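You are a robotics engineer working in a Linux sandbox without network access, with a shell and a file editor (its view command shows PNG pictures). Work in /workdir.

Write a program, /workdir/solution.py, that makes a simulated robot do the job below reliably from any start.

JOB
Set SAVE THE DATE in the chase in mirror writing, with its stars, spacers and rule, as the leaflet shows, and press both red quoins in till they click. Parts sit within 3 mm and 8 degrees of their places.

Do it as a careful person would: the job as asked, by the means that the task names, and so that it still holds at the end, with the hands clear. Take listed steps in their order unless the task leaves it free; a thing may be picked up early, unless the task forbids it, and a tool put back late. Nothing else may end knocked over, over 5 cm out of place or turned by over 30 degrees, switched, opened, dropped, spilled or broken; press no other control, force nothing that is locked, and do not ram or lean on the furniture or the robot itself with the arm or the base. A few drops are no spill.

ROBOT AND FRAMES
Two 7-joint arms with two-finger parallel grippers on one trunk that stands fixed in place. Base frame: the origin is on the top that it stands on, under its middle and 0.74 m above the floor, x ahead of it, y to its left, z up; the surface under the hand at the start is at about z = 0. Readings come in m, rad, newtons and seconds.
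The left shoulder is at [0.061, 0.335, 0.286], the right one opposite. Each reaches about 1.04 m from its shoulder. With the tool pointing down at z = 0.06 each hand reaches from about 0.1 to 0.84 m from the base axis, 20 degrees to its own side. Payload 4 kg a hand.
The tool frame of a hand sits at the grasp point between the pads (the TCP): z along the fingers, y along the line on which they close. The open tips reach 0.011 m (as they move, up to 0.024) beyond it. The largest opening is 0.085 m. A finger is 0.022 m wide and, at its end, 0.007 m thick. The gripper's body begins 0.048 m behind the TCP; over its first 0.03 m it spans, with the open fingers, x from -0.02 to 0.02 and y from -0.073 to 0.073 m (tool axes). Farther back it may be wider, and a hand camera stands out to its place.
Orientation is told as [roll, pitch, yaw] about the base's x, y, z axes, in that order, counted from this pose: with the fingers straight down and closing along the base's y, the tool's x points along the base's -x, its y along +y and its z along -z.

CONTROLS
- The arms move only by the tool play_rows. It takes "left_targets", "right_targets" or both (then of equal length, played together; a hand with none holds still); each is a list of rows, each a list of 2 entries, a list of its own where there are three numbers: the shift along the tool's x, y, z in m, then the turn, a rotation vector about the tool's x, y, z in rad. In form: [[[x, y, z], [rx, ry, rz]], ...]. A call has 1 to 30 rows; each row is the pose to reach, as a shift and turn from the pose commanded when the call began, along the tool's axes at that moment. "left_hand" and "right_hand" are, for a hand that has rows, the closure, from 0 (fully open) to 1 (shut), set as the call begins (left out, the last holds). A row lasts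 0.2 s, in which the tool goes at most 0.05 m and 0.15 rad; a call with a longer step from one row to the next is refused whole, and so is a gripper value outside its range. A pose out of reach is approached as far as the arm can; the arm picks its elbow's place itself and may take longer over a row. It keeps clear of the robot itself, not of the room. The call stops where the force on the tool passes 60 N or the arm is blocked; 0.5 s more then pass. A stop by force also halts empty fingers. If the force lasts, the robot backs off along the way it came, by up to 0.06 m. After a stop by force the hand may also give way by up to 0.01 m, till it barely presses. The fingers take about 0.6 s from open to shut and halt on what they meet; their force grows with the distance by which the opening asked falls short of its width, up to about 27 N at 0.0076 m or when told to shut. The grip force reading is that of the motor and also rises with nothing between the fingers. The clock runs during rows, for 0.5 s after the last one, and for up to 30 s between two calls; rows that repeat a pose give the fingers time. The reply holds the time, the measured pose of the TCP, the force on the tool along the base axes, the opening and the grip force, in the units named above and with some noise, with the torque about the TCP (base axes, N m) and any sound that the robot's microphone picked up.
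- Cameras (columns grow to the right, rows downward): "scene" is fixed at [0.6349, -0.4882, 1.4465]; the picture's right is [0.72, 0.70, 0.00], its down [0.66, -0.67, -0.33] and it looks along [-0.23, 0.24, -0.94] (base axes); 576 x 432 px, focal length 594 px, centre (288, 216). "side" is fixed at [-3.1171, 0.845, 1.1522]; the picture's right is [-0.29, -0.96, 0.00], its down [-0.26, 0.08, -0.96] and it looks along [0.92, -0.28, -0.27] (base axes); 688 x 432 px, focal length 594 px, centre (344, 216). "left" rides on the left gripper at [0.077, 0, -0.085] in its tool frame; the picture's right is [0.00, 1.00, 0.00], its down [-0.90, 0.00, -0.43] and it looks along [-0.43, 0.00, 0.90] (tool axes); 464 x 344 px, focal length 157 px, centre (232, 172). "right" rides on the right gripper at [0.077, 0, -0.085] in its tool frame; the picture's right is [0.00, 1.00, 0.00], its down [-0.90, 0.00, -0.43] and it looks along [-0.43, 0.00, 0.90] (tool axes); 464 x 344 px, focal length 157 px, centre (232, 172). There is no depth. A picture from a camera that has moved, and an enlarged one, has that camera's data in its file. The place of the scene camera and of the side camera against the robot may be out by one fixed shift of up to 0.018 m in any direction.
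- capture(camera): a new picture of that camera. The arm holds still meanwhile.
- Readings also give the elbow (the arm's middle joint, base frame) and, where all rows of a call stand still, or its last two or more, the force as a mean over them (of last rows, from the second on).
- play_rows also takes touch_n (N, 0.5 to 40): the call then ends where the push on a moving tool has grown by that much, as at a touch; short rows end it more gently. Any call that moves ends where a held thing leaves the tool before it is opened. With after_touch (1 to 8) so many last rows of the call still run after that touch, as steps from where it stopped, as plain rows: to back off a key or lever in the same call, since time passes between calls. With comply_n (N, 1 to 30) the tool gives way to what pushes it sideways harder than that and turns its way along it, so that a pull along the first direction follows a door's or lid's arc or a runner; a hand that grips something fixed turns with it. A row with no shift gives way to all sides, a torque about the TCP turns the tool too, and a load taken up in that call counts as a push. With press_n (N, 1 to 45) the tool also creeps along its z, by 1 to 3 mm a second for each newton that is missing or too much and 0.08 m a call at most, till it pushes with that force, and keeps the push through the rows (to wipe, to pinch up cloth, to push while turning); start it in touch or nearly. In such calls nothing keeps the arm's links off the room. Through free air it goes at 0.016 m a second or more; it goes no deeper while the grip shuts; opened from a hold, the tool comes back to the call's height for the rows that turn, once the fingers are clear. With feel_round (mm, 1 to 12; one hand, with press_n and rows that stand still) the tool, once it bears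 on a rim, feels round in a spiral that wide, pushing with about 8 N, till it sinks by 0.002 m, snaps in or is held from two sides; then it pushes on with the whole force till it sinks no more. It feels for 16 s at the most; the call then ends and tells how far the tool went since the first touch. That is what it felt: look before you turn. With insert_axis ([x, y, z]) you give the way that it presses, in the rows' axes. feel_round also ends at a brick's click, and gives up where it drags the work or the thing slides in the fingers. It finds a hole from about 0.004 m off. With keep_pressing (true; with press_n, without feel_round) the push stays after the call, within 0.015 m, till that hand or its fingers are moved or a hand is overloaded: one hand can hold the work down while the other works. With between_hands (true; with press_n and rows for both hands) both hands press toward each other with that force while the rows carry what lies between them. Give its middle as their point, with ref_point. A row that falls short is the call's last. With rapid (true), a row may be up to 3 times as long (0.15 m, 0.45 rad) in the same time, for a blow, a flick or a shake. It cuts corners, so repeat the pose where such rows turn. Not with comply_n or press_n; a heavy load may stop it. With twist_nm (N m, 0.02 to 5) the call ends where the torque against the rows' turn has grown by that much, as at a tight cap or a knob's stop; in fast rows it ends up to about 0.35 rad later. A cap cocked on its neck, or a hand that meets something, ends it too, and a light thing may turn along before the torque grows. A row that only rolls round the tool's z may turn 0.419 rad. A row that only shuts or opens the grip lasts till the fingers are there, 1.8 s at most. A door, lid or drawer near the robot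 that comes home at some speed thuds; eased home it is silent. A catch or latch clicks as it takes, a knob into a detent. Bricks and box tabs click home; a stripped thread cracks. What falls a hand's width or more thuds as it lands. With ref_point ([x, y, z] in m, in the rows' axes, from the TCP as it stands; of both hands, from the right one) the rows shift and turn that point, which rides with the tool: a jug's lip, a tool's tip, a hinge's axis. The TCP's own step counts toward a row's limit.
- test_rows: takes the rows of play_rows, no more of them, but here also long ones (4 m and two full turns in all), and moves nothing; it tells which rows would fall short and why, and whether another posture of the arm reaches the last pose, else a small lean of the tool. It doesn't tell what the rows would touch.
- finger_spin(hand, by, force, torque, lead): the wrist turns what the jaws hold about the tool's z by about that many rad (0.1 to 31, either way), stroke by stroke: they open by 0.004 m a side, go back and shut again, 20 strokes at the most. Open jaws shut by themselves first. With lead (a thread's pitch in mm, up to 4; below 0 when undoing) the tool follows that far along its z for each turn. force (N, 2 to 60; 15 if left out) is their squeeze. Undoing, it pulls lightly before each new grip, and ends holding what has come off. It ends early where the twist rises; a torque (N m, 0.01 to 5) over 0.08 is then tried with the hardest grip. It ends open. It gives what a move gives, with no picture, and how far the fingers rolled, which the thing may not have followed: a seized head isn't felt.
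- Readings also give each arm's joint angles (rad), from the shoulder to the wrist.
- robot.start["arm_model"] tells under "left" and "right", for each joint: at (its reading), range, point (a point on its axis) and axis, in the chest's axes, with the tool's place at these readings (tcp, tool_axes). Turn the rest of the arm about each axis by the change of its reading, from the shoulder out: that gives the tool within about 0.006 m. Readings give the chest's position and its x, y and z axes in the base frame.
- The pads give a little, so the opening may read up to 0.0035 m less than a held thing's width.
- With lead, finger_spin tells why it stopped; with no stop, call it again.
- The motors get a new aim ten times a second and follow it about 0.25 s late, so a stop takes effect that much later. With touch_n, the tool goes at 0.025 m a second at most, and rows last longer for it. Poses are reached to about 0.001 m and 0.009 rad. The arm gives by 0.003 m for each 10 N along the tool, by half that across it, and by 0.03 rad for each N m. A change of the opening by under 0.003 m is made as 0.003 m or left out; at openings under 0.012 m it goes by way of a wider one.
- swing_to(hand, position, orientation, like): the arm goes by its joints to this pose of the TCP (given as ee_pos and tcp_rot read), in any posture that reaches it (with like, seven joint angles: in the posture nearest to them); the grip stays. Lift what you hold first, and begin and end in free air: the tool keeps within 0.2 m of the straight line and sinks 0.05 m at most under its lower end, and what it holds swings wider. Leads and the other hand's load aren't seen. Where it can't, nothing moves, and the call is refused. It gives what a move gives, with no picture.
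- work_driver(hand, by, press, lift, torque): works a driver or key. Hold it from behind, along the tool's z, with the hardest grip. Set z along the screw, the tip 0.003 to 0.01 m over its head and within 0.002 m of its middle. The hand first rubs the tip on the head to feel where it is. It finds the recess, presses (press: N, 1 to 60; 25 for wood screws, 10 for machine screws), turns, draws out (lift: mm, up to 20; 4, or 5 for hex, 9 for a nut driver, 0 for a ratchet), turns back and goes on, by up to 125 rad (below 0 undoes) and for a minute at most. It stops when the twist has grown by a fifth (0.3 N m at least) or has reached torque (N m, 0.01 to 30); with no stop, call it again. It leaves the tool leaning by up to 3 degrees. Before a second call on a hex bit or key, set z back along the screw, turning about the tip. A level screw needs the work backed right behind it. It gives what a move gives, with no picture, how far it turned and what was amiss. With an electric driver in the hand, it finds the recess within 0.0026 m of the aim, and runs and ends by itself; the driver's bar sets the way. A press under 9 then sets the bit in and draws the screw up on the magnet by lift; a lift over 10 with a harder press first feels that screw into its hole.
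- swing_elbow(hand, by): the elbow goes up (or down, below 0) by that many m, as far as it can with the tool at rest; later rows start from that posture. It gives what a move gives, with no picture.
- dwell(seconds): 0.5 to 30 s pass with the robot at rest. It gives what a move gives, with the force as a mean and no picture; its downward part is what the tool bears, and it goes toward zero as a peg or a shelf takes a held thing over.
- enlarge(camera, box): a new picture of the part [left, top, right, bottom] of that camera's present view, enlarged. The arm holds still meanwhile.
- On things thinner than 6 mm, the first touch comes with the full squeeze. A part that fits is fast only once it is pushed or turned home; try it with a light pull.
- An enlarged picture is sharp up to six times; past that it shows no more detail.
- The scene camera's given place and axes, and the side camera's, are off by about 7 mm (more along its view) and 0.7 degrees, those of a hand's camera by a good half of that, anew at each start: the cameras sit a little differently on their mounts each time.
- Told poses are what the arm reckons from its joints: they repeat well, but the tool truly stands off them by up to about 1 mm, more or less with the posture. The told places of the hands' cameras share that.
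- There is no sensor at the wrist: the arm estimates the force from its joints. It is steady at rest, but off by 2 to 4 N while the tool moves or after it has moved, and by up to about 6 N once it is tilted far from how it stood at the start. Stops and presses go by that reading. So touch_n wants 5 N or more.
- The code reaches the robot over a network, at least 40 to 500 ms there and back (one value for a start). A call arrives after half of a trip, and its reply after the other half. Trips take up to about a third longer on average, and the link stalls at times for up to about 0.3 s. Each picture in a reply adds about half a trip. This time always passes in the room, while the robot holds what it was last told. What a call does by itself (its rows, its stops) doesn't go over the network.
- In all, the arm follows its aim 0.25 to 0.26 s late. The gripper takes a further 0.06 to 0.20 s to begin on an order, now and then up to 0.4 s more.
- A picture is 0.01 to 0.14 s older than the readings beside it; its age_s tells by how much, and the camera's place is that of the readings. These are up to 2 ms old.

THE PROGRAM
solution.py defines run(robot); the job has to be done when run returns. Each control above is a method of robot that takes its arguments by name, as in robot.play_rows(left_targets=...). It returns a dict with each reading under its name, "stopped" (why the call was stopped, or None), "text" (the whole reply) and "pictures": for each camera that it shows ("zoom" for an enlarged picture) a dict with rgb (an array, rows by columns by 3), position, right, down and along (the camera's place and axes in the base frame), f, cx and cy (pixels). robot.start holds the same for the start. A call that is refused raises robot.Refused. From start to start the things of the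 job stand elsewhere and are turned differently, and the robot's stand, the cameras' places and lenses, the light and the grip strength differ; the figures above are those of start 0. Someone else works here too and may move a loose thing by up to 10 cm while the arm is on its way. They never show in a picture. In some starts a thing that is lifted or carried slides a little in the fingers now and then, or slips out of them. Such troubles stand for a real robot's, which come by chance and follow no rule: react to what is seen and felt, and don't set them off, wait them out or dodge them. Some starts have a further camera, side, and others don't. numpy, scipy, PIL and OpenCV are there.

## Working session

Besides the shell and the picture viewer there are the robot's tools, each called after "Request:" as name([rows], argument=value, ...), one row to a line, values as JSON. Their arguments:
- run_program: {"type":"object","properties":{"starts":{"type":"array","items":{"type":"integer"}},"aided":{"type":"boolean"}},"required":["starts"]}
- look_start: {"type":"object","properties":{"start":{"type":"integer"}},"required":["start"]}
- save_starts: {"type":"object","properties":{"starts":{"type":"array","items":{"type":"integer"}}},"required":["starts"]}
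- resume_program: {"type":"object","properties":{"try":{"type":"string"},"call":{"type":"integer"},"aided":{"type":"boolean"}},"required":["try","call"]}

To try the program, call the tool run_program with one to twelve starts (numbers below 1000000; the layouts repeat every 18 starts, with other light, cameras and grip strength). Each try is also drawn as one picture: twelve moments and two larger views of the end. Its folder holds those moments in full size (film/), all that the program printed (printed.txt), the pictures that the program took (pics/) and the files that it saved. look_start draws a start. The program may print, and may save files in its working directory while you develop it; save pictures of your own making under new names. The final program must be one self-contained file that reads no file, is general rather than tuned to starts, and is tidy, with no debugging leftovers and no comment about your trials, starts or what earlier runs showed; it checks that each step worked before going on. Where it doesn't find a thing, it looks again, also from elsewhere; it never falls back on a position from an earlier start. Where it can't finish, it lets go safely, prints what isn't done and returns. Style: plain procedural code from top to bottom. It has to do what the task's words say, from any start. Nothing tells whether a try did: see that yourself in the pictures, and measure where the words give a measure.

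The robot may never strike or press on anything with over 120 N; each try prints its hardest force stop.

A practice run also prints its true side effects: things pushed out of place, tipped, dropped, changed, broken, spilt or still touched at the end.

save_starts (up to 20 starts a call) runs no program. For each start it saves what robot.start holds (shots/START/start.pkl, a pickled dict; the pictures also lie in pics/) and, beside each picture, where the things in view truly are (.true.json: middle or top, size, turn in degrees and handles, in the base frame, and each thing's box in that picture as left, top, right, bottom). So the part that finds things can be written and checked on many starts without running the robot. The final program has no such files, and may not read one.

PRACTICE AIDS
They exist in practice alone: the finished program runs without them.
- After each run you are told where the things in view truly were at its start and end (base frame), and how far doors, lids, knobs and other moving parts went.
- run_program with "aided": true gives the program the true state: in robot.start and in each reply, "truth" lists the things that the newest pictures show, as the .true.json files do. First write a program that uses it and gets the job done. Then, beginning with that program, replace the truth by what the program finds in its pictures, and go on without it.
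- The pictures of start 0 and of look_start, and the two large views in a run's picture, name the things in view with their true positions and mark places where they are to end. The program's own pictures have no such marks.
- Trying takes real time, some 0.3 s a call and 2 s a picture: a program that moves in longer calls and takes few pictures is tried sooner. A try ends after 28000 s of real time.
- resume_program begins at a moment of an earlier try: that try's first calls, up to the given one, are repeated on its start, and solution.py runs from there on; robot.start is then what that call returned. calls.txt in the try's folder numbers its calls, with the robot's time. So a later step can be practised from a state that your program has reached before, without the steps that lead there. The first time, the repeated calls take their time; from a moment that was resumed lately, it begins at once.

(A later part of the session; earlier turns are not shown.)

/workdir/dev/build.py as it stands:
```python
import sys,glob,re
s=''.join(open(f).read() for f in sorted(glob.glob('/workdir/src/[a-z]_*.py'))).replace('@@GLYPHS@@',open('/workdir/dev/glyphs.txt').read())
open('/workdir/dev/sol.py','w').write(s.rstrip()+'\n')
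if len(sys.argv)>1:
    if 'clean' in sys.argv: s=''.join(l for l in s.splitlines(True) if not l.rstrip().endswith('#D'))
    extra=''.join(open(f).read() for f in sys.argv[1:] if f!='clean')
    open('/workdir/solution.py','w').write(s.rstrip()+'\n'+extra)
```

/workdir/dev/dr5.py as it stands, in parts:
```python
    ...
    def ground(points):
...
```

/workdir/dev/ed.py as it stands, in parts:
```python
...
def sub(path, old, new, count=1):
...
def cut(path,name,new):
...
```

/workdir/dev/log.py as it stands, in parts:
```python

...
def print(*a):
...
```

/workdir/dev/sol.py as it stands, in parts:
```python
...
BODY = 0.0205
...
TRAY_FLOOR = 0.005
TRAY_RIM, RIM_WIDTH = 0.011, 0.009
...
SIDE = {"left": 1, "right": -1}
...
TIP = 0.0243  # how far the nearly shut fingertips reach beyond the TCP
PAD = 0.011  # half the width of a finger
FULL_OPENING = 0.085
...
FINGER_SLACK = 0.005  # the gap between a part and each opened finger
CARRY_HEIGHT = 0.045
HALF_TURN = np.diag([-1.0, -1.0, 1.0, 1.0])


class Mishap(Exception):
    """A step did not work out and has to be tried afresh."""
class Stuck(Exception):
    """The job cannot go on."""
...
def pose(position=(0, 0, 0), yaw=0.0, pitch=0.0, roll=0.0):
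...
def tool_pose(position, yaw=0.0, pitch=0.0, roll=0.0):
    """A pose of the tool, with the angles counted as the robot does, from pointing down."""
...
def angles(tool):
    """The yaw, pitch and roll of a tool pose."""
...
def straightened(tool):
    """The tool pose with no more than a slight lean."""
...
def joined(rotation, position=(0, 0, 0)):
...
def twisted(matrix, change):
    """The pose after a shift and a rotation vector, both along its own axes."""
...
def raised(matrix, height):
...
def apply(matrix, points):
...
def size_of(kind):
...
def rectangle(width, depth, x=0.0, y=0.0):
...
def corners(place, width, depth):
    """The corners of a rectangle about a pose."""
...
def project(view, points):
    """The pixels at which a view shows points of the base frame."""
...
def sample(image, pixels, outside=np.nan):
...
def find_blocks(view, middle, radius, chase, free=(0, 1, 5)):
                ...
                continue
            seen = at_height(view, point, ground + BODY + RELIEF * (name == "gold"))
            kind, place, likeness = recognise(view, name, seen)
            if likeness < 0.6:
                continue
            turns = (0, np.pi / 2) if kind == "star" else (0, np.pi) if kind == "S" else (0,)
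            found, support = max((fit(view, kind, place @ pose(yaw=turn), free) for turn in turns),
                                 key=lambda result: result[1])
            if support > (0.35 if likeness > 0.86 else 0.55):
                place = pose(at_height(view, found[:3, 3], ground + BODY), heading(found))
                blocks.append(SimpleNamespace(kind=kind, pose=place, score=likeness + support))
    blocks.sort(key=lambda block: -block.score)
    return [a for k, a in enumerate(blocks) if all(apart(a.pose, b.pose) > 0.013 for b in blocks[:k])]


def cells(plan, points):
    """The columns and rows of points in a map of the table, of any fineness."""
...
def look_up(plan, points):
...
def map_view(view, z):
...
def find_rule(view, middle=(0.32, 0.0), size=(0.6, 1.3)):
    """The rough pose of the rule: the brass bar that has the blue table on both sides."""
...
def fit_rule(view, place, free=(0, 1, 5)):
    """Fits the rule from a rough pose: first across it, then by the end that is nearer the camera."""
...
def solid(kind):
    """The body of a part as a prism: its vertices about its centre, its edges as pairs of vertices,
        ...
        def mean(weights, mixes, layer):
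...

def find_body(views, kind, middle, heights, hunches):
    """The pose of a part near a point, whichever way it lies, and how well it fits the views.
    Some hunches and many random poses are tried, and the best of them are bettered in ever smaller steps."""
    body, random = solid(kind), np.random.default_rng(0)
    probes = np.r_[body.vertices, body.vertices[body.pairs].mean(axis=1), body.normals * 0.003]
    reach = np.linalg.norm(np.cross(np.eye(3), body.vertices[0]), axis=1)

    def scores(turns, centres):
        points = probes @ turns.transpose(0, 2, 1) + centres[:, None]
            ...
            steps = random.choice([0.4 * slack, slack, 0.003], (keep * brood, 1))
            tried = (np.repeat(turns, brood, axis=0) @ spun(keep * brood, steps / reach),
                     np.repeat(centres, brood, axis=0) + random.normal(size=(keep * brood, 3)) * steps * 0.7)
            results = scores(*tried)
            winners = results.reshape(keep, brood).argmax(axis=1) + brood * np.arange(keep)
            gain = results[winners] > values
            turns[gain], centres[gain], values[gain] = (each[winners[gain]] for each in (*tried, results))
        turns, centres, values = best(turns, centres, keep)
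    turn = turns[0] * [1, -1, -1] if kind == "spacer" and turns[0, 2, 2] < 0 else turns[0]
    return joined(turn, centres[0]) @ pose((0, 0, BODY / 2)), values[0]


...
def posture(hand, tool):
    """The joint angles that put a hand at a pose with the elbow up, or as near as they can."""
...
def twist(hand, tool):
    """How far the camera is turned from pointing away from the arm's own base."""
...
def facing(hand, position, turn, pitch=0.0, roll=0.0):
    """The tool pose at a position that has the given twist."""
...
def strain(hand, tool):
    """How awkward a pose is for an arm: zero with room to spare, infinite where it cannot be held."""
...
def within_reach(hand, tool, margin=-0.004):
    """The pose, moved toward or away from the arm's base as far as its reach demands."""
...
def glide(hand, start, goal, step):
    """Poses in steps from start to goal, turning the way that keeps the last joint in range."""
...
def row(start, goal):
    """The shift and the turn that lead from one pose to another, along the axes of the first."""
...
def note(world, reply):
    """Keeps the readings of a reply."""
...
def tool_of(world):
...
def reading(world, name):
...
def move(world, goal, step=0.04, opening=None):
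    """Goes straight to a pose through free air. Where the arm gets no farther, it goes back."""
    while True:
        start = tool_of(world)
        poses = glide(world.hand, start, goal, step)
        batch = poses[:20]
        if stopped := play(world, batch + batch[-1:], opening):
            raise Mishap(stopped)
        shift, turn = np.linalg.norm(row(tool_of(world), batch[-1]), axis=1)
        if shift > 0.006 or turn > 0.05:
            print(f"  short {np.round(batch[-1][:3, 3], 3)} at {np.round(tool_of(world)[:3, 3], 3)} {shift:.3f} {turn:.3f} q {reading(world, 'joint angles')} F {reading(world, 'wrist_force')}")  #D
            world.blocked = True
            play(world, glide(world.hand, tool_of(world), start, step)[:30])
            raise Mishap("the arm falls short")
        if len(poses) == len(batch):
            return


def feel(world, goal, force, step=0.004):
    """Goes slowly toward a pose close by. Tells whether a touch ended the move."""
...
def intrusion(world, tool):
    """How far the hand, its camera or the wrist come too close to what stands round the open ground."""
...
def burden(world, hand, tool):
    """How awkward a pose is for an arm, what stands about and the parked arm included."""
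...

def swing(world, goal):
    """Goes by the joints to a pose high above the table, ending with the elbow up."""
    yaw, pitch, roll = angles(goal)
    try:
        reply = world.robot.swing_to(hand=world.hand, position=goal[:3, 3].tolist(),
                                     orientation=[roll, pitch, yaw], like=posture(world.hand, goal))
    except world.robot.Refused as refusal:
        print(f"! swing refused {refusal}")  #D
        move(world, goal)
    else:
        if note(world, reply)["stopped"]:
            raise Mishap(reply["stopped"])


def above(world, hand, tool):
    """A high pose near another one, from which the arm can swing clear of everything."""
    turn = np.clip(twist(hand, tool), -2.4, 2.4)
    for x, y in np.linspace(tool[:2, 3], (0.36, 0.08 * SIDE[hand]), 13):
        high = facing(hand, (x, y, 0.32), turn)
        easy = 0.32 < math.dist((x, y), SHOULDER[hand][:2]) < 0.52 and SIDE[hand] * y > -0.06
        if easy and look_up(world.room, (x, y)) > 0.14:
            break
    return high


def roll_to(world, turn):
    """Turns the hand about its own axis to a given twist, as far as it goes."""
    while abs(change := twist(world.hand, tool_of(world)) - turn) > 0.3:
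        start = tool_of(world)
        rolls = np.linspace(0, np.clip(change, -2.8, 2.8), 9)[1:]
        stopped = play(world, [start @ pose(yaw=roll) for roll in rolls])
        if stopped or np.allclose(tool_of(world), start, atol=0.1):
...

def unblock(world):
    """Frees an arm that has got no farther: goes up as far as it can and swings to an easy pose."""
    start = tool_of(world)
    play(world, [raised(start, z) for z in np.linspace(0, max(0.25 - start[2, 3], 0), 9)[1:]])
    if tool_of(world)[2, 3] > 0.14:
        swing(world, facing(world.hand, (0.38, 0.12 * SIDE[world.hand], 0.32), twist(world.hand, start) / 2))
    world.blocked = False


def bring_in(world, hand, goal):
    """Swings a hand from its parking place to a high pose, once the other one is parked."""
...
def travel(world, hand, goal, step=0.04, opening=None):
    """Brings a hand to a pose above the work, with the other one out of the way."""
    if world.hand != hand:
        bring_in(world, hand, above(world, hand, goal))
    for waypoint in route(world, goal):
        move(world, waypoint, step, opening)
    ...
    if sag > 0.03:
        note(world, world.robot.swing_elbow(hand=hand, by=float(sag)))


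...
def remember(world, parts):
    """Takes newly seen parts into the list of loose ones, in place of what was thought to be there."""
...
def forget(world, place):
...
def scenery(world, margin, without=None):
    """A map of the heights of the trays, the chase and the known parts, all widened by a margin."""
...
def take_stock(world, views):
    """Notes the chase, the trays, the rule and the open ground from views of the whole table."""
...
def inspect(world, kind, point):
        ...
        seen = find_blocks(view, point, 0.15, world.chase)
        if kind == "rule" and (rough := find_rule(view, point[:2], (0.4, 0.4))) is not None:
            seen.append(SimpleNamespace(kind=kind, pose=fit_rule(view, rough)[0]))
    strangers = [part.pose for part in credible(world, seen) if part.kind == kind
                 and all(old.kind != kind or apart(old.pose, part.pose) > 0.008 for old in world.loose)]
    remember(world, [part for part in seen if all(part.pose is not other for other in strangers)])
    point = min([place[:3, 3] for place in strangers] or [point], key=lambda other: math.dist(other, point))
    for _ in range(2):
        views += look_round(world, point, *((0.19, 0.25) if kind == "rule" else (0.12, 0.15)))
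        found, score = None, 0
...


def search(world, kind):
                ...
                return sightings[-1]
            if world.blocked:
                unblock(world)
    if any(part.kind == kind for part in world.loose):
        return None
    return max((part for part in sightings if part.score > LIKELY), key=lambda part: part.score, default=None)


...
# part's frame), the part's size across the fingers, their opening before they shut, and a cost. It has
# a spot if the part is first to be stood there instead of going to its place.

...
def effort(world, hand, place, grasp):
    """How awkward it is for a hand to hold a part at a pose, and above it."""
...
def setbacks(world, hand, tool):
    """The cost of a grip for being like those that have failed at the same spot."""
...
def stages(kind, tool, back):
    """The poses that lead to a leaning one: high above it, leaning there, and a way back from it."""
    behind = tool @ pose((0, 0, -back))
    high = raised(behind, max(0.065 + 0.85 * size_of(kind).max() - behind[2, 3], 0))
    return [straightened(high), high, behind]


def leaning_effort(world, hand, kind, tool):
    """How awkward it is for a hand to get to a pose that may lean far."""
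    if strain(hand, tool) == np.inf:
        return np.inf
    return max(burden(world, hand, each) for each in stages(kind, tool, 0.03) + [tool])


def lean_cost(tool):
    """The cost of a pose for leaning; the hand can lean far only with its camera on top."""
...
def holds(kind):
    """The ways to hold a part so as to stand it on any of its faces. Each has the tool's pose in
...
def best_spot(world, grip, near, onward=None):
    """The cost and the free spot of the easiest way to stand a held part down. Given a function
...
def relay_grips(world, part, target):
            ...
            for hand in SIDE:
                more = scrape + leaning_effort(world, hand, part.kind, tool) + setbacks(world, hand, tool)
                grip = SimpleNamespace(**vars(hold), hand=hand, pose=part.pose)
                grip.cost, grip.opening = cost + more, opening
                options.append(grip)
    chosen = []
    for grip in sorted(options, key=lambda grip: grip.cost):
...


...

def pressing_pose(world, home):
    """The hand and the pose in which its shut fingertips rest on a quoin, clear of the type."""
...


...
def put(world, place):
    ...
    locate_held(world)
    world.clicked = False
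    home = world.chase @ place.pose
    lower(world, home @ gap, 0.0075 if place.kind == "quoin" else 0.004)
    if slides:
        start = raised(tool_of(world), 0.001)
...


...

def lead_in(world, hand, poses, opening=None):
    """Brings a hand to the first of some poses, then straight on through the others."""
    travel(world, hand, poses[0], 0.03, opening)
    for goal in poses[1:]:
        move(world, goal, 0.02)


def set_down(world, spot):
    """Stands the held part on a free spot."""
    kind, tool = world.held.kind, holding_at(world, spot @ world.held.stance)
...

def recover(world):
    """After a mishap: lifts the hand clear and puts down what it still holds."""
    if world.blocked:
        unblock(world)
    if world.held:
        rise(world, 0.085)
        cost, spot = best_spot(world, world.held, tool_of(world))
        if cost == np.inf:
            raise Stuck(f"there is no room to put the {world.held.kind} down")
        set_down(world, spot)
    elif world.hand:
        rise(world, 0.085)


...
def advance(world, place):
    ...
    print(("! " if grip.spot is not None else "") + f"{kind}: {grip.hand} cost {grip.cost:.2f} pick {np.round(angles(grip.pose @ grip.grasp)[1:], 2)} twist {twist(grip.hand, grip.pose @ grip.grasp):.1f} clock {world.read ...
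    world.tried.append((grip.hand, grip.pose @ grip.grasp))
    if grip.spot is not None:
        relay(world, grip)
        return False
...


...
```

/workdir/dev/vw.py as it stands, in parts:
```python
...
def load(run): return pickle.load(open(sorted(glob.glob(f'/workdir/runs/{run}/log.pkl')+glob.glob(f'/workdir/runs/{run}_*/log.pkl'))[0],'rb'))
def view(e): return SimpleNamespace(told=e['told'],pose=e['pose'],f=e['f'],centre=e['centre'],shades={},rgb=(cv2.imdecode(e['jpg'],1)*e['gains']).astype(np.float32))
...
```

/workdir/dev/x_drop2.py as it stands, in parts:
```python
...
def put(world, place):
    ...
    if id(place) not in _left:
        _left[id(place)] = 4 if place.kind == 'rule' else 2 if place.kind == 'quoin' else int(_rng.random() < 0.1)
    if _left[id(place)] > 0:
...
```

```bash
cd /workdir && sed -n 280,345p runs/022_start44/log.txt | grep -v "pic " | cut -c1-220; cat runs/022_start44/printed.txt | tail -5 | cut -c1-300; ls runs/022_start44/film | head -30; ls runs/022_start44/pics | head -5
```

```text
   travel left [ 0.264 -0.154  0.087] sag -0.001 q [1.182, 0.979, -0.052, 1.066, 0.096, 1.442, 0.119]
  gripped 0.0255 for 0.0254 err [[0.5, 0.4, -0.1], [-3.1, -1.8, -3.1]]
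   travel left [ 0.477 -0.377  0.087] sag 0.008 q [0.963, 1.37, -0.182, 0.188, 0.021, 1.278, 0.478]
  no touch 4.6
  set down [[1.1, -0.1, 0.2], [-4.9, 1.8, 3.6]] z 0.9 q [0.4, 1.522, -1.009, 1.246, 0.157, -0.094, 1.114]
   travel right [ 0.419 -0.423  0.21 ] sag 0.001 q [-0.253, 0.26, 0.012, 1.894, -0.01, 0.988, 0.485]
   travel right [ 0.392 -0.483  0.12 ] sag 0.001 q [-0.312, 0.405, 0.162, 2.051, -0.098, 0.695, 0.15]
   travel right [ 0.448 -0.265  0.12 ] sag 0.000 q [0.262, 0.454, 0.129, 1.963, -0.079, 0.731, -0.475]
   travel right [ 0.366 -0.425  0.12 ] sag 0.002 q [-0.539, 0.349, -0.286, 2.18, 0.155, 0.63, 1.354]
   travel right [ 0.523 -0.437  0.12 ] sag 0.005 q [-0.394, 0.62, -0.255, 1.672, 0.195, 0.876, 1.276]
! inspect T at [ 0.481 -0.41 ] views 5 score 0.90 pos [ 0.481 -0.41   0.01 ] up [-1.   -0.    0.02] strangers []
  check T [[439.0, 177.9, -18.1], [38.6, 1546.5, -43.3]]
! T: right cost 5.40 pick [-0.45  0.  ] twist -1.3 clock 621.7 relay steps 0 to [ 0.38 -0.5   0.  ] lean 1.10 twist -0.8
   travel right [ 0.482 -0.424  0.087] sag 0.005 q [-0.246, 0.698, 0.293, 1.731, -0.569, 1.023, -0.625]
  636.4 the right forearm leant on something, up to 19 N
  637.6 the right forearm leant on something, up to 32 N
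  637.6 stops so far: 1
  637.6 stopped in row 2 (right hand): the arm was blocked; the commanded pose is now the measured one
! mishap at 637.6: stopped in row 2 (right hand): the arm was blocked; the commanded pose is now the measured one
  638.8 the right forearm leant on something, up to 6 N
  638.8 stops so far: 1
  640.0 stops so far: 1
  641.9 stops so far: 1
   travel right [ 0.469 -0.348  0.21 ] sag 0.003 q [0.283, 0.351, 0.442, 1.787, -0.171, 1.042, -1.162]
  645.0 stops so far: 1
   travel right [ 0.391 -0.484  0.12 ] sag 0.002 q [-0.276, 0.41, 0.218, 2.053, -0.136, 0.698, 0.194]
  647.9 stops so far: 1
   travel right [ 0.448 -0.266  0.12 ] sag 0.001 q [0.293, 0.456, 0.18, 1.963, -0.12, 0.735, -0.433]
  652.0 stops so far: 1
   travel right [ 0.366 -0.426  0.12 ] sag 0.001 q [-0.494, 0.339, -0.227, 2.182, 0.124, 0.628, 1.396]
  654.4 stops so far: 1
   travel right [ 0.523 -0.438  0.12 ] sag 0.003 q [-0.361, 0.613, -0.201, 1.67, 0.154, 0.876, 1.304]
! inspect T at [ 0.481 -0.41 ] views 5 score 0.89 pos [ 0.481 -0.41   0.01 ] up [-1. -0.  0.] strangers []
  check T [[438.8, 177.7, -18.5], [47.7, 1565.4, -48.9]]
! T: right cost 9.87 pick [-0.47  0.  ] twist -1.3 clock 654.4 relay steps 0 to [ 0.38 -0.5   0.  ] lean 1.10 twist -0.7
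  662.9 stops so far: 1
  667.8 stops so far: 1
   travel right [ 0.482 -0.425  0.087] sag 0.007 q [-0.197, 0.703, 0.367, 1.737, -0.609, 1.04, -0.588]
  669.1 the right forearm leant on something, up to 15 N
  669.1 stops so far: 2
  669.1 stopped in row 2 (right hand): the arm was blocked; the commanded pose is now the measured one
! mishap at 669.1: stopped in row 2 (right hand): the arm was blocked; the commanded pose is now the measured one
  670.3 stops so far: 2
  671.6 stops so far: 2
  673.4 stops so far: 2
   travel right [ 0.469 -0.348  0.21 ] sag 0.004 q [0.347, 0.36, 0.524, 1.792, -0.199, 1.04, -1.136]
  676.6 stops so far: 2
   travel right [ 0.391 -0.484  0.12 ] sag 0.002 q [-0.234, 0.412, 0.276, 2.053, -0.175, 0.703, 0.239]
  679.4 stops so far: 2
   travel right [ 0.448 -0.266  0.12 ] sag 0.003 q [0.346, 0.459, 0.241, 1.963, -0.15, 0.738, -0.405]
  683.5 stops so far: 2
   travel right [ 0.366 -0.426  0.12 ] sag 0.001 q [-0.45, 0.339, -0.173, 2.183, 0.094, 0.623, 1.422]
! STUCK the rule cannot be set: the arm falls short
Not done: the quoin at [-0.081 -0.042] in the chase
END real 3606 pictures 386
00_0s.png
01_87s.png
02_186s.png
03_298s.png
04_570s.png
05_880s.png
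06_1207s.png
07_1663s.png
08_2291s.png
09_2676s.png
10_3130s.png
11_3483s.png
000_left.json
000_left.png
000_right.json
000_right.png
000_scene.json
```

View /workdir/runs/022_start44/film.png

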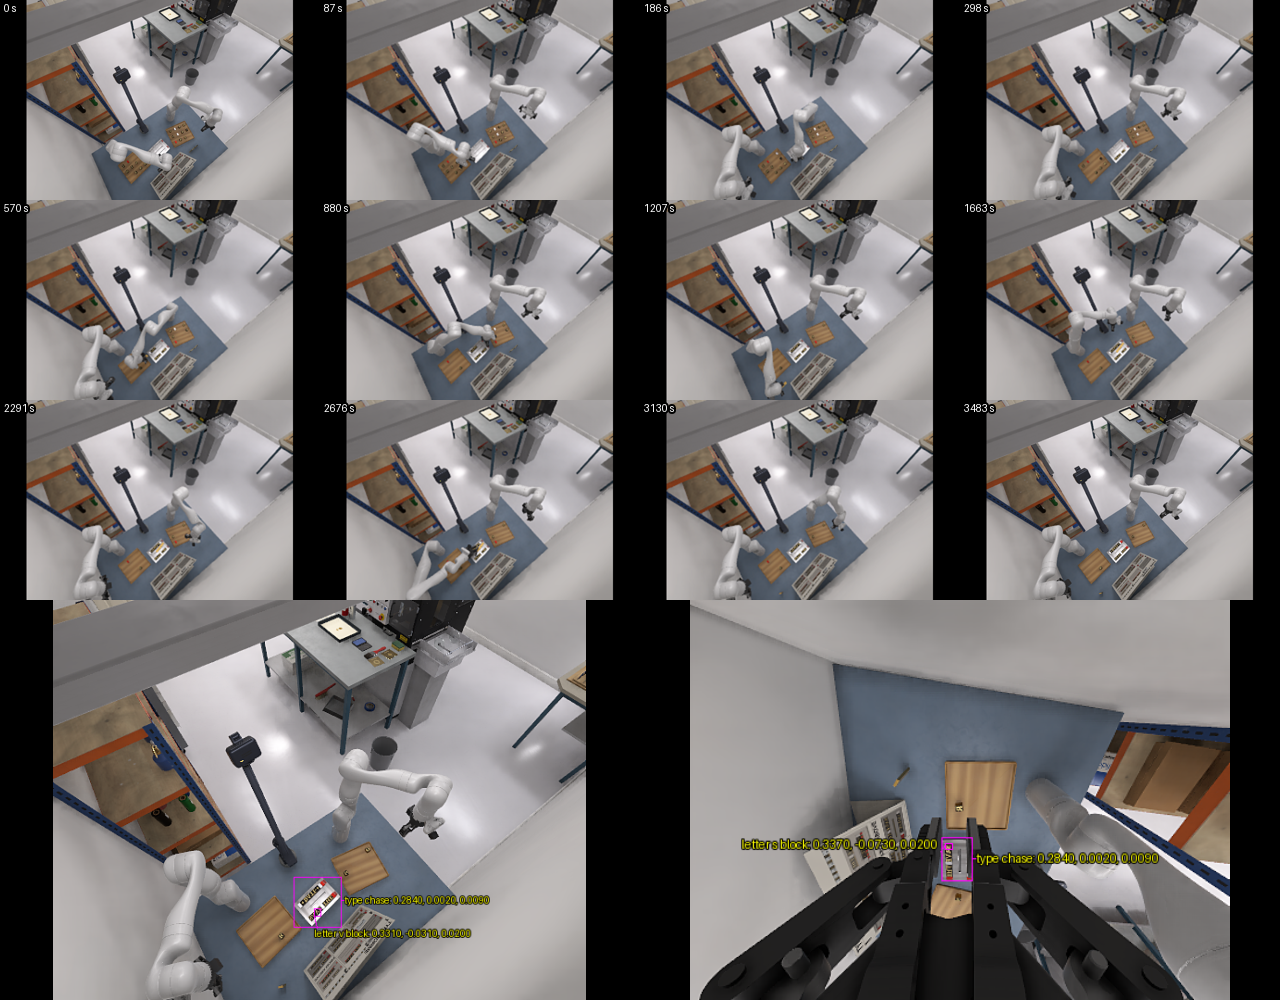

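```bash
cd /workdir && cat dev/replay.py | head -60; cat dev/cases.py | head -60
```

```text
"python3 dev/replay.py regex(kind|name) [part of n]"
import sys,re,glob,pickle,time,os
os.environ['OMP_NUM_THREADS']=os.environ['OPENBLAS_NUM_THREADS']='1'
sys.path.insert(0,'/workdir/dev')
from sol import *
import vw
cv2.setNumThreads(1)
def setup(c):
    e=c['pics'][0]; views=[vw.view(x) for x in c['pics']]
    w=SimpleNamespace(chase=e['chase'],done=forme()[:e['done']],loose=[],floors={TRAY_FLOOR:np.full(MAP_POINTS.shape[:2],-1.0)})
    bs=find_blocks(views[0],c['point'],0.15,w.chase)
    st=lambda b:b.kind==c['kind'] and any(math.dist(b.pose[:2,3],s[:2])<0.005 for s in c['strangers'])
    hunches=[b.pose for b in bs if st(b)]; w.loose=[b for b in bs if not st(b)]
    for v in views[1:]: w.loose+=[b for b in find_blocks(v,c['point'],0.15,w.chase) if math.dist(b.pose[:2,3],c['pos'][:2])>0.025 and not any(math.dist(b.pose[:2,3],s[:2])<0.02 for s in c['strangers'])]
    if c['kind']=='rule' and (r:=find_rule(views[0],c['point'][:2],(0.4,0.4))) is not None: hunches.append(fit_rule(views[0],r)[0])
    return views,w,hunches
if __name__=='__main__':
  fs=sorted(glob.glob('/workdir/dev/cases/*.pkl'))
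  if len(sys.argv)>2: fs=fs[int(sys.argv[2])::int(sys.argv[3])]
  for f in fs:
    c=pickle.load(open(f,'rb'))
    if not (re.fullmatch(sys.argv[1],c['kind']) or re.fullmatch(sys.argv[1],c['name'])): continue
    views,w,hunches=setup(c); t=time.time()
    p,s=find_body(views,c['kind'],c["point"],scenery(w,-0.0045),hunches)
    d=np.linalg.norm(p[:3,3]-c['pos'])*1000; u=np.linalg.norm(np.abs(p[2,:3])-np.abs(c['up']))+2*(p[2,2]*c['up'][2]<-0.3)
    print(c['name'],c['kind'],f"old {c['score']:.2f} new {s:.2f} d {d:.1f} u {u:.2f}",np.round(p[:3,3],3),np.round(p[2,:3],2),'H'*len(hunches),f'{time.time()-t:.0f}s',flush=True)
"inspections recorded in logs -> dev/cases/*.pkl (views, kind, point, logged result)"
import sys,re,glob,pickle,os
sys.path.insert(0,'/workdir/dev')
import vw,numpy as np
os.makedirs('/workdir/dev/cases',exist_ok=True)
for d in sorted(glob.glob(f'/workdir/runs/{sys.argv[1]}_*')):
    run=d.split('/')[-1]; L=vw.load(run); pic=0; poor=0
    for l in open(d+'/log.txt'):
        m=re.match(r'\s+\[pic (\d+)',l)
        if m: pic=int(m[1])
        m=re.match(r'! inspect (\S+) at \[(.*?)\] views (\d+) score (\S+) pos \[(.*?)\] up \[(.*?)\] strangers (.*)',l)
        if not m: continue
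        s=float(m[4]); poor=poor+1 if s<0.75 else 0
        if poor>3 and s<0.62: continue
        n=int(m[3]); f=lambda t:np.array(t.split(),float)
        pickle.dump(dict(name=f'{run}_{pic}',kind=m[1],point=np.r_[f(m[2]),0.02],score=s,pos=f(m[5]),up=f(m[6]),strangers=eval(m[7]),pics=L[pic-n+1:pic+1]),open(f'/workdir/dev/cases/{run}_{pic:03d}.pkl','wb'))
    del L
```

```bash
cd /workdir && cat dev/vw.py | head -30; cat > dev/t20.py <<'EOF'
import sys,pickle
sys.path.insert(0,'/workdir/dev')
from sol import *
import vw
def world_of(run):
    L=vw.load(run)
    w=SimpleNamespace(chase=None,trays=[],loose=[],done=[],mirages=[],parking={h:(0.35,0.25*s,0.48) for h,s in SIDE.items()},cameras={})
    mounts={e['h']:np.linalg.inv(e['told'])@e['pose'] for e in L[20:]}
    w.cameras={h:SimpleNamespace(mount=m) for h,m in mounts.items()}
    take_stock(w,[(e['h'],vw.view(e)) for e in L if e['tag']=='survey'])
    return w,L
AM=pickle.load(open('/workdir/shots/0/start.pkl','rb'))['arm_model']
def fk(hand,q):
    m=AM[hand]; T=np.eye(4); pts=[]
    for at,ax,p,a in zip(m['at'],m['axis'],m['point'],q):
        pts.append(apply(T,p))
        R=Rotation.from_rotvec(np.array(ax)*(a-at)).as_matrix()
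        T=T@joined(R,np.array(p)-R@np.array(p))
    tool=T@joined(np.array(m['tool_axes']).T,m['tcp']); tool[2,3]+=0.286
    return np.array(pts)+[0,0,0.286],tool
if __name__=='__main__':
    w,L=world_of('022_start44')
    pts,tool=fk('right',[-0.246,0.698,0.293,1.731,-0.569,1.023,-0.625])
    print(pts.round(3),tool.round(3),look_up(w.room,pts))
    y,p,r=angles(tool); print(y,p,r)
    t=tool_pose(tool[:3,3],y,-0.45); print(apply(t,(0,0,-0.31)),look_up(w.room,apply(t,(0,0,-0.31))))
    im=np.nan_to_num(map_view(vw.view([e for e in L if e['tag']=='survey'][0]),0)).astype(np.uint8)[...,::-1].copy()
    im[np.abs(w.room)<0.005]=(0,0,255)
    for q in pts: cv2.circle(im,tuple(int(v) for v in cells(w.room,q)),2,(0,255,0))
    cv2.imwrite('/workdir/v/a.png',cv2.resize(im,None,fx=2.5,fy=2.5))
EOF
python3 dev/t20.py
```

```text
"python3 dev/vw.py run regex ncols scale [out]"
import sys,pickle,re,cv2,glob,numpy as np
from types import SimpleNamespace
def load(run): return pickle.load(open(sorted(glob.glob(f'/workdir/runs/{run}/log.pkl')+glob.glob(f'/workdir/runs/{run}_*/log.pkl'))[0],'rb'))
def view(e): return SimpleNamespace(told=e['told'],pose=e['pose'],f=e['f'],centre=e['centre'],shades={},rgb=(cv2.imdecode(e['jpg'],1)*e['gains']).astype(np.float32))
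def montage(ims,nc,out='v/a.png'):
    h=max(m.shape[0] for m in ims); w=max(m.shape[1] for m in ims)
    W=np.zeros((h*((len(ims)+nc-1)//nc),w*nc,3),np.uint8)
    for i,m in enumerate(ims): W[h*(i//nc):h*(i//nc)+m.shape[0],w*(i%nc):w*(i%nc)+m.shape[1]]=m
    cv2.imwrite(out,W)
if __name__=='__main__':
    L=load(sys.argv[1]); pat=sys.argv[2]; nc=int(sys.argv[3]); sc=float(sys.argv[4]); ims=[]
    for i,e in enumerate(L):
        if re.fullmatch(pat,e['tag']) or re.fullmatch(pat,str(i)):
            m=cv2.resize(np.ascontiguousarray(cv2.imdecode(e['jpg'],1)[...,::-1]),None,fx=sc,fy=sc,interpolation=cv2.INTER_AREA if sc<1 else cv2.INTER_CUBIC)
            cv2.putText(m,f"{i} {e['tag']}",(3,14),0,0.5,(0,255,0),1); ims.append(m)
    montage(ims,nc,*sys.argv[5:])
[[ 0.06  -0.33   0.158]
 [ 0.059 -0.335  0.286]
 [ 0.188 -0.374  0.447]
 [ 0.322 -0.402  0.607]
 [ 0.436 -0.485  0.454]
 [ 0.493 -0.531  0.377]
 [ 0.488 -0.473  0.22 ]] [[ 0.076 -0.997 -0.032  0.483]
 [-0.936 -0.082  0.343 -0.424]
 [-0.345  0.004 -0.939  0.086]
 [ 0.     0.     0.     1.   ]] [-0.04418144 -0.04560702  0.08854377  0.192       0.10829589  0.05905929
  0.11113955]
1.6516324380188765 -0.35198283202554953 0.004500548875353587
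[ 0.494049   -0.55865521  0.365365  ] 0.0322490309931942
```

View /workdir/v/a.png

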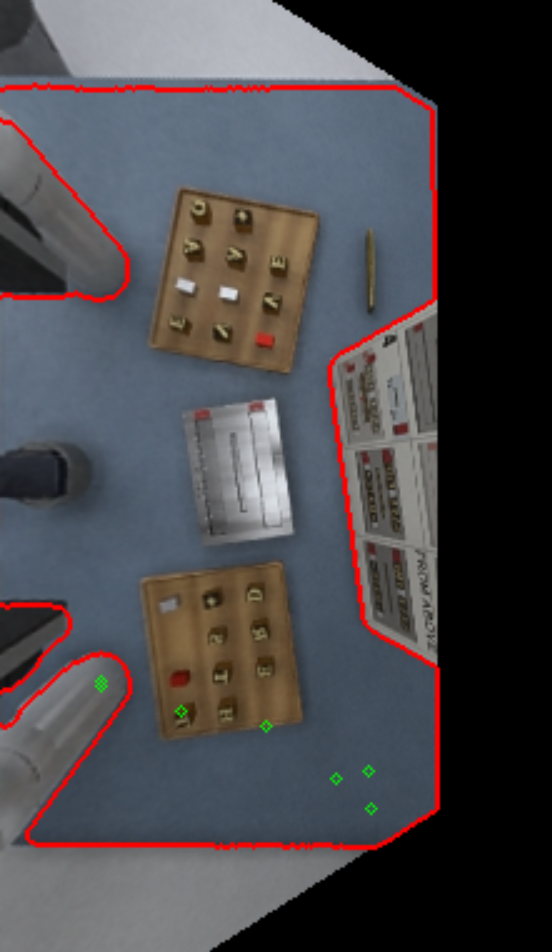

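```bash
cd /workdir && cp -r src dev/src_022 && cat > dev/e30.py <<'EOF'
import sys; sys.path.insert(0,'/workdir/dev')
from ed import *
# 1. blocks cut by the border
sub('b_see.py','''            if support > (0.35 if likeness > 0.86 else 0.55):
''','''            whole = np.isfinite(sample(view.rgb, project(view, [corners(found, *0.85 * size_of(kind)[:2])]))).all()
            if whole and support > (0.35 if likeness > 0.86 else 0.55):
''')
sub('d_move.py','''        if kind == "rule" and (rough := find_rule(view, point[:2], (0.4, 0.4))) is not None:
            seen.append(SimpleNamespace(kind=kind, pose=fit_rule(view, rough)[0]))
''','''        rough = find_rule(view, point[:2], (0.4, 0.4)) if kind == "rule" else None
        if rough is not None and look_up(world.floors[TRAY_FLOOR], rough[:3, 3]) < -RIM_WIDTH - 0.008:
            seen.append(SimpleNamespace(kind=kind, pose=fit_rule(view, rough)[0]))
''')
sub('d_move.py','''    remember(world, [part for part in seen if all(part.pose is not other for other in strangers)])
''','''    remember(world, [part for part in seen if all(part.pose is not other for other in strangers)])
    for place in strangers:
        forget(world, place)
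''')
# 4. level
sub('b_tell.py','''    turn = turns[0] * [1, -1, -1] if kind == "spacer" and turns[0, 2, 2] < 0 else turns[0]
    return joined(turn, centres[0]) @ pose((0, 0, BODY / 2)), values[0]
''','''    turn = turns[0] * [1, -1, -1] if kind == "spacer" and turns[0, 2, 2] < 0 else turns[0]
    return settled(body, joined(turn, centres[0]), heights) @ pose((0, 0, BODY / 2)), values[0]
''')
sub('b_tell.py','''def find_body(''','''def settled(body, place, heights):
    """The pose of a body's centre, made level if it is nearly so, and lifted out of the ground."""
    up = place[2, :3]
    level = twisted(place, [0, 0, 0, *np.cross(np.eye(3)[np.abs(up).argmax()] * np.sign(up), up)])
    if np.abs(apply(level, body.vertices) - apply(place, body.vertices)).max() < 0.0015:
        place = level
    points = apply(place, body.vertices)
    return raised(place, np.clip((look_up(heights, points) - points[:, 2]).max(), 0, 0.002))


def find_body(''')
# 2. elbow
sub('a_head.py','''CARRY_HEIGHT = 0.045
''','''CARRY_HEIGHT = 0.045
SWING_HEIGHT = 0.14  # the lowest at which the arm may go by its joints
''')
cut('d_move.py','play','''
def follow(world, reply):
    """Keeps the readings after a move and makes sure of the held part. Gives the reason for a stop."""
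    note(world, reply)
    if held := world.held:
        world.trail = [(tool_of(world) @ held.pose)[:3, 3]] + world.trail[:1]
        if reading(world, "grip_width") < held.width / 2:
            world.held = None
            raise Mishap(f"the {held.kind} has slipped out of the fingers")
    return reply["stopped"]


def play(world, poses, opening=None, **options):
    """Leads the working hand through the poses. Gives the reason if it was stopped."""
    if opening is not None:
        options[f"{world.hand}_hand"] = max(1 - opening / FULL_OPENING, 0)
    options[f"{world.hand}_targets"] = [row(tool_of(world), goal) for goal in poses]
    return follow(world, world.robot.play_rows(**options))
''')
sub('d_move.py','''        if stopped := play(world, batch + batch[-1:], opening):
            raise Mishap(stopped)
        shift,''','''        if stopped := play(world, batch + batch[-1:], opening):
            world.blocked = True
            raise Mishap(stopped)
        shift,''')
cut('d_move.py','rise','')
cut('d_move.py','swing','''
def swing(world, goal):
    """Goes by the joints to a pose high above the table, ending with the elbow up."""
    yaw, pitch, roll = angles(goal)
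    try:
        reply = world.robot.swing_to(hand=world.hand, position=goal[:3, 3].tolist(),
                                     orientation=[roll, pitch, yaw], like=posture(world.hand, goal))
    except world.robot.Refused as refusal:
        print(f"! swing refused {refusal}")  #D
        move(world, goal)
    else:
        if stopped := follow(world, reply):
            raise Mishap(stopped)


def lean_to(world, goal):
    """Changes the lean of the hand on the spot. Led through a large change, the arm would stick its
    elbow out sideways, so it makes that by the joints."""
    if np.linalg.norm(row(tool_of(world), goal)[1]) > 0.25:
        swing(world, goal)
        print(f"   leant {np.round(angles(goal)[1:], 2)} err {np.round(np.array(row(goal, tool_of(world))) * 1000).tolist()} q {reading(world, 'joint angles')} at {world.readings['clock']}")  #D
    else:
        move(world, goal)


def rise(world, height=SWING_HEIGHT):
    """Lifts the hand straight up to a height, and takes most of the lean out of it."""
    high = raised(tool_of(world), max(height - tool_of(world)[2, 3], 0))
    move(world, within_reach(world.hand, high), 0.015)
    lean_to(world, within_reach(world.hand, straightened(high), 0))
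''')
cut('d_move.py','unblock','''
def unblock(world):
    """Frees an arm that has got no farther: goes up as far as it can and swings to an easy pose."""
    world.blocked = False
    follow(world, world.robot.swing_elbow(hand=world.hand, by=0.3))
    start = tool_of(world)
    play(world, [raised(start, z) for z in np.linspace(0, max(0.25 - start[2, 3], 0), 9)[1:]])
    if tool_of(world)[2, 3] > SWING_HEIGHT:
        swing(world, facing(world.hand, (0.38, 0.12 * SIDE[world.hand], 0.32), twist(world.hand, start) / 2))
''')
sub('d_move.py','''    if world.hand != hand:
        bring_in(''','''    if world.blocked:
        unblock(world)
    if world.hand != hand:
        bring_in(''')
sub('d_move.py','''        note(world, world.robot.swing_elbow(hand=hand, by=float(sag)))''','''        follow(world, world.robot.swing_elbow(hand=hand, by=float(sag)))''')
sub('d_move.py','''            if world.blocked:
                unblock(world)
    if any(part.kind''','''    if any(part.kind''')
sub('e_plan.py','''max(0.065 + 0.85 * size_of(kind).max() - behind[2, 3], 0))''','''max(SWING_HEIGHT + 0.06 * (kind == "rule") - behind[2, 3], 0))''')
cut('e_plan.py','leaning_effort','''
def leaning_effort(world, hand, kind, tool):
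    """How awkward it is for a hand to get to a pose that may lean far, and perhaps toward a wall."""
    if strain(hand, tool) == np.inf:
        return np.inf
    return (max(burden(world, hand, each) for each in stages(kind, tool, 0.03) + [tool])
            + min(800 * intrusion(world, tool), 12) + 10 * max(0.4 - posture(hand, tool)[5], 0))
''')
cut('f_job.py','lead_in','''
def lead_in(world, hand, poses, opening=None):
    """Brings a hand through the stages that lead to a leaning pose."""
    straight, high, behind = poses
    travel(world, hand, straight, 0.03, opening)
    lean_to(world, high)
    move(world, behind, 0.02)
    print(f"   led in {np.round(angles(behind)[1:], 2)} q {reading(world, 'joint angles')} nominal {np.round(posture(hand, behind), 2)}")  #D
''')
cut('f_job.py','recover','''
def recover(world):
    """After a mishap: lifts the hand clear and puts down what it still holds."""
    if world.blocked:
        unblock(world)
    if world.hand:
        rise(world)
    if world.held:
        cost, spot = best_spot(world, world.held, tool_of(world))
        if cost == np.inf:
            raise Stuck(f"there is no room to put the {world.held.kind} down")
        set_down(world, spot)
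''')
# 3. drag
sub('e_plan.py','''                more = scrape + leaning_effort(world, hand, part.kind, tool) + setbacks(world, hand, tool)
                grip = SimpleNamespace(**vars(hold), hand=hand, pose=part.pose)
                grip.cost, grip.opening = cost + more, opening
''','''                grip = SimpleNamespace(**vars(hold), hand=hand, pose=part.pose)
                grip.opening, grip.hindrance = opening, scrape + setbacks(world, hand, tool)
                grip.cost = cost + grip.hindrance + leaning_effort(world, hand, part.kind, tool)
''')
sub('e_plan.py','''# a spot if the part is first to be stood there instead of going to its place.''','''# a spot if the part is first to be stood there instead of going to its place, and then also a hindrance:
# the share of the cost that comes from lack of room and from earlier failures.''')
cut('e_plan.py','pressing_pose','''
def pressing_pose(world, top, turns=(0, np.pi / 2, np.pi, -np.pi / 2)):
    """The hand and the pose in which its shut fingertips rest on a part's top, kept back from its +x side."""
    options = []
    for hand, turn, lean in product(SIDE, turns, np.linspace(-0.35, 0.35, 15)):
        tips = tool_pose((0, 0, 0), turn, lean)
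        points = apply(tips, np.c_[rectangle(2 * PAD, 0.014), np.zeros(4)])
        lowest = points[points[:, 2] < points[:, 2].min() + 0.001].mean(axis=0)
        grasp = pose(-lowest - [max((points - lowest)[:, 0].max() - 0.0055, 0), 0, 0]) @ tips @ pose((0, 0, -TIP))
        change = 1 if hand != world.hand else 0.2 * abs(twist(hand, top @ grasp) - twist(hand, tool_of(world)))
        options.append((effort(world, hand, top, grasp) + 15 * abs(lean) + change, hand, top @ grasp))
    return min(options, key=lambda option: option[0])[1:]


def roomward(world, points):
    """The shift over the table that takes the points of a body farthest from what stands higher than they."""
    maps = [scenery(world, margin) for margin in (0.001, 0.006, 0.011, 0.016)]
    shifts = [pose(yaw=turn)[:3, 0] * length for turn in np.arange(16) * np.pi / 8 for length in (0.01, 0.018, 0.026)]
    return min(shifts, key=lambda shift: sum(
        (look_up(heights, points + share * shift) - points[:, 2]).clip(0).sum()
        for heights in maps for share in (0.5, 1)) + 0.1 * np.linalg.norm(shift))
''')
sub('f_job.py','''def recover(world):''','''def drag(world, grip):
    """Draws a hemmed-in part toward more room, with the shut fingertips pressed on its top."""
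    body = solid(grip.kind)
    points = apply(grip.pose @ pose((0, 0, -BODY / 2)), (body.on_edges @ body.vertices).reshape(-1, 3))
    top = pose((*points.mean(axis=0)[:2], points[:, 2].max()), angles(grip.pose @ grip.grasp)[0])
    forget(world, grip.pose)
    shift = roomward(world, points)
    hand, goal = pressing_pose(world, top, (0, np.pi))
    world.trail = [top[:3, 3] + shift]
    travel(world, hand, raised(goal, 0.04), opening=0)
    move(world, raised(goal, 0.012))
    touched = feel(world, raised(goal, -np.ptp(points[:, 2])), 6, 0.003)
    print(f"! drag {np.round(shift, 3)} touched {touched} z {(tool_of(world)[2, 3] - goal[2, 3]) * 1000:.1f}")  #D
    if touched:
        play(world, glide(hand, tool_of(world), pose(shift) @ tool_of(world), 0.002), press_n=8)
    rise(world)


def recover(world):''')
sub('f_job.py','''    world.tried.append((grip.hand, grip.pose @ grip.grasp))
    if grip.spot is not None:
''','''    world.dragging = grip.spot is not None and grip.hindrance > 6 and not world.dragging
    if world.dragging:
        drag(world, grip)
        return False
    world.tried.append((grip.hand, grip.pose @ grip.grasp))
    if grip.spot is not None:
''')
sub('f_job.py','''    world.clicked = False


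def fill''','''    world.clicked = world.dragging = False


def fill''')
EOF
python3 dev/e30.py && python3 dev/build.py dev/log.py && python3 -m pyflakes dev/sol.py; awk 'length>118 && !/#D/' dev/sol.py | grep -v '^    "'
```

```text
python3.13: No module named pyflakes
```

```bash
cd /workdir && cat > dev/x_quick.py <<'EOF'


_forme, _relay_grips, _count = forme, relay_grips, [0]
def forme():
    places = _forme()
    return [places[16], places[0], places[1]]
def relay_grips(world, part, target):
    grips = _relay_grips(world, part, target)
    _count[0] += 1
    for grip in grips:
        grip.hindrance += 10 * (_count[0] % 3 == 1)
    return grips
EOF
sed 's/else int(_rng.random() < 0.1)/else 2/; s/= 4 if place.kind/= 3 if place.kind/' dev/x_drop2.py > dev/x_drop3.py
python3 dev/build.py dev/log.py dev/x_drop3.py dev/x_quick.py && python3 -c "import ast;ast.parse(open('solution.py').read())"
```

```text
(no output)
```

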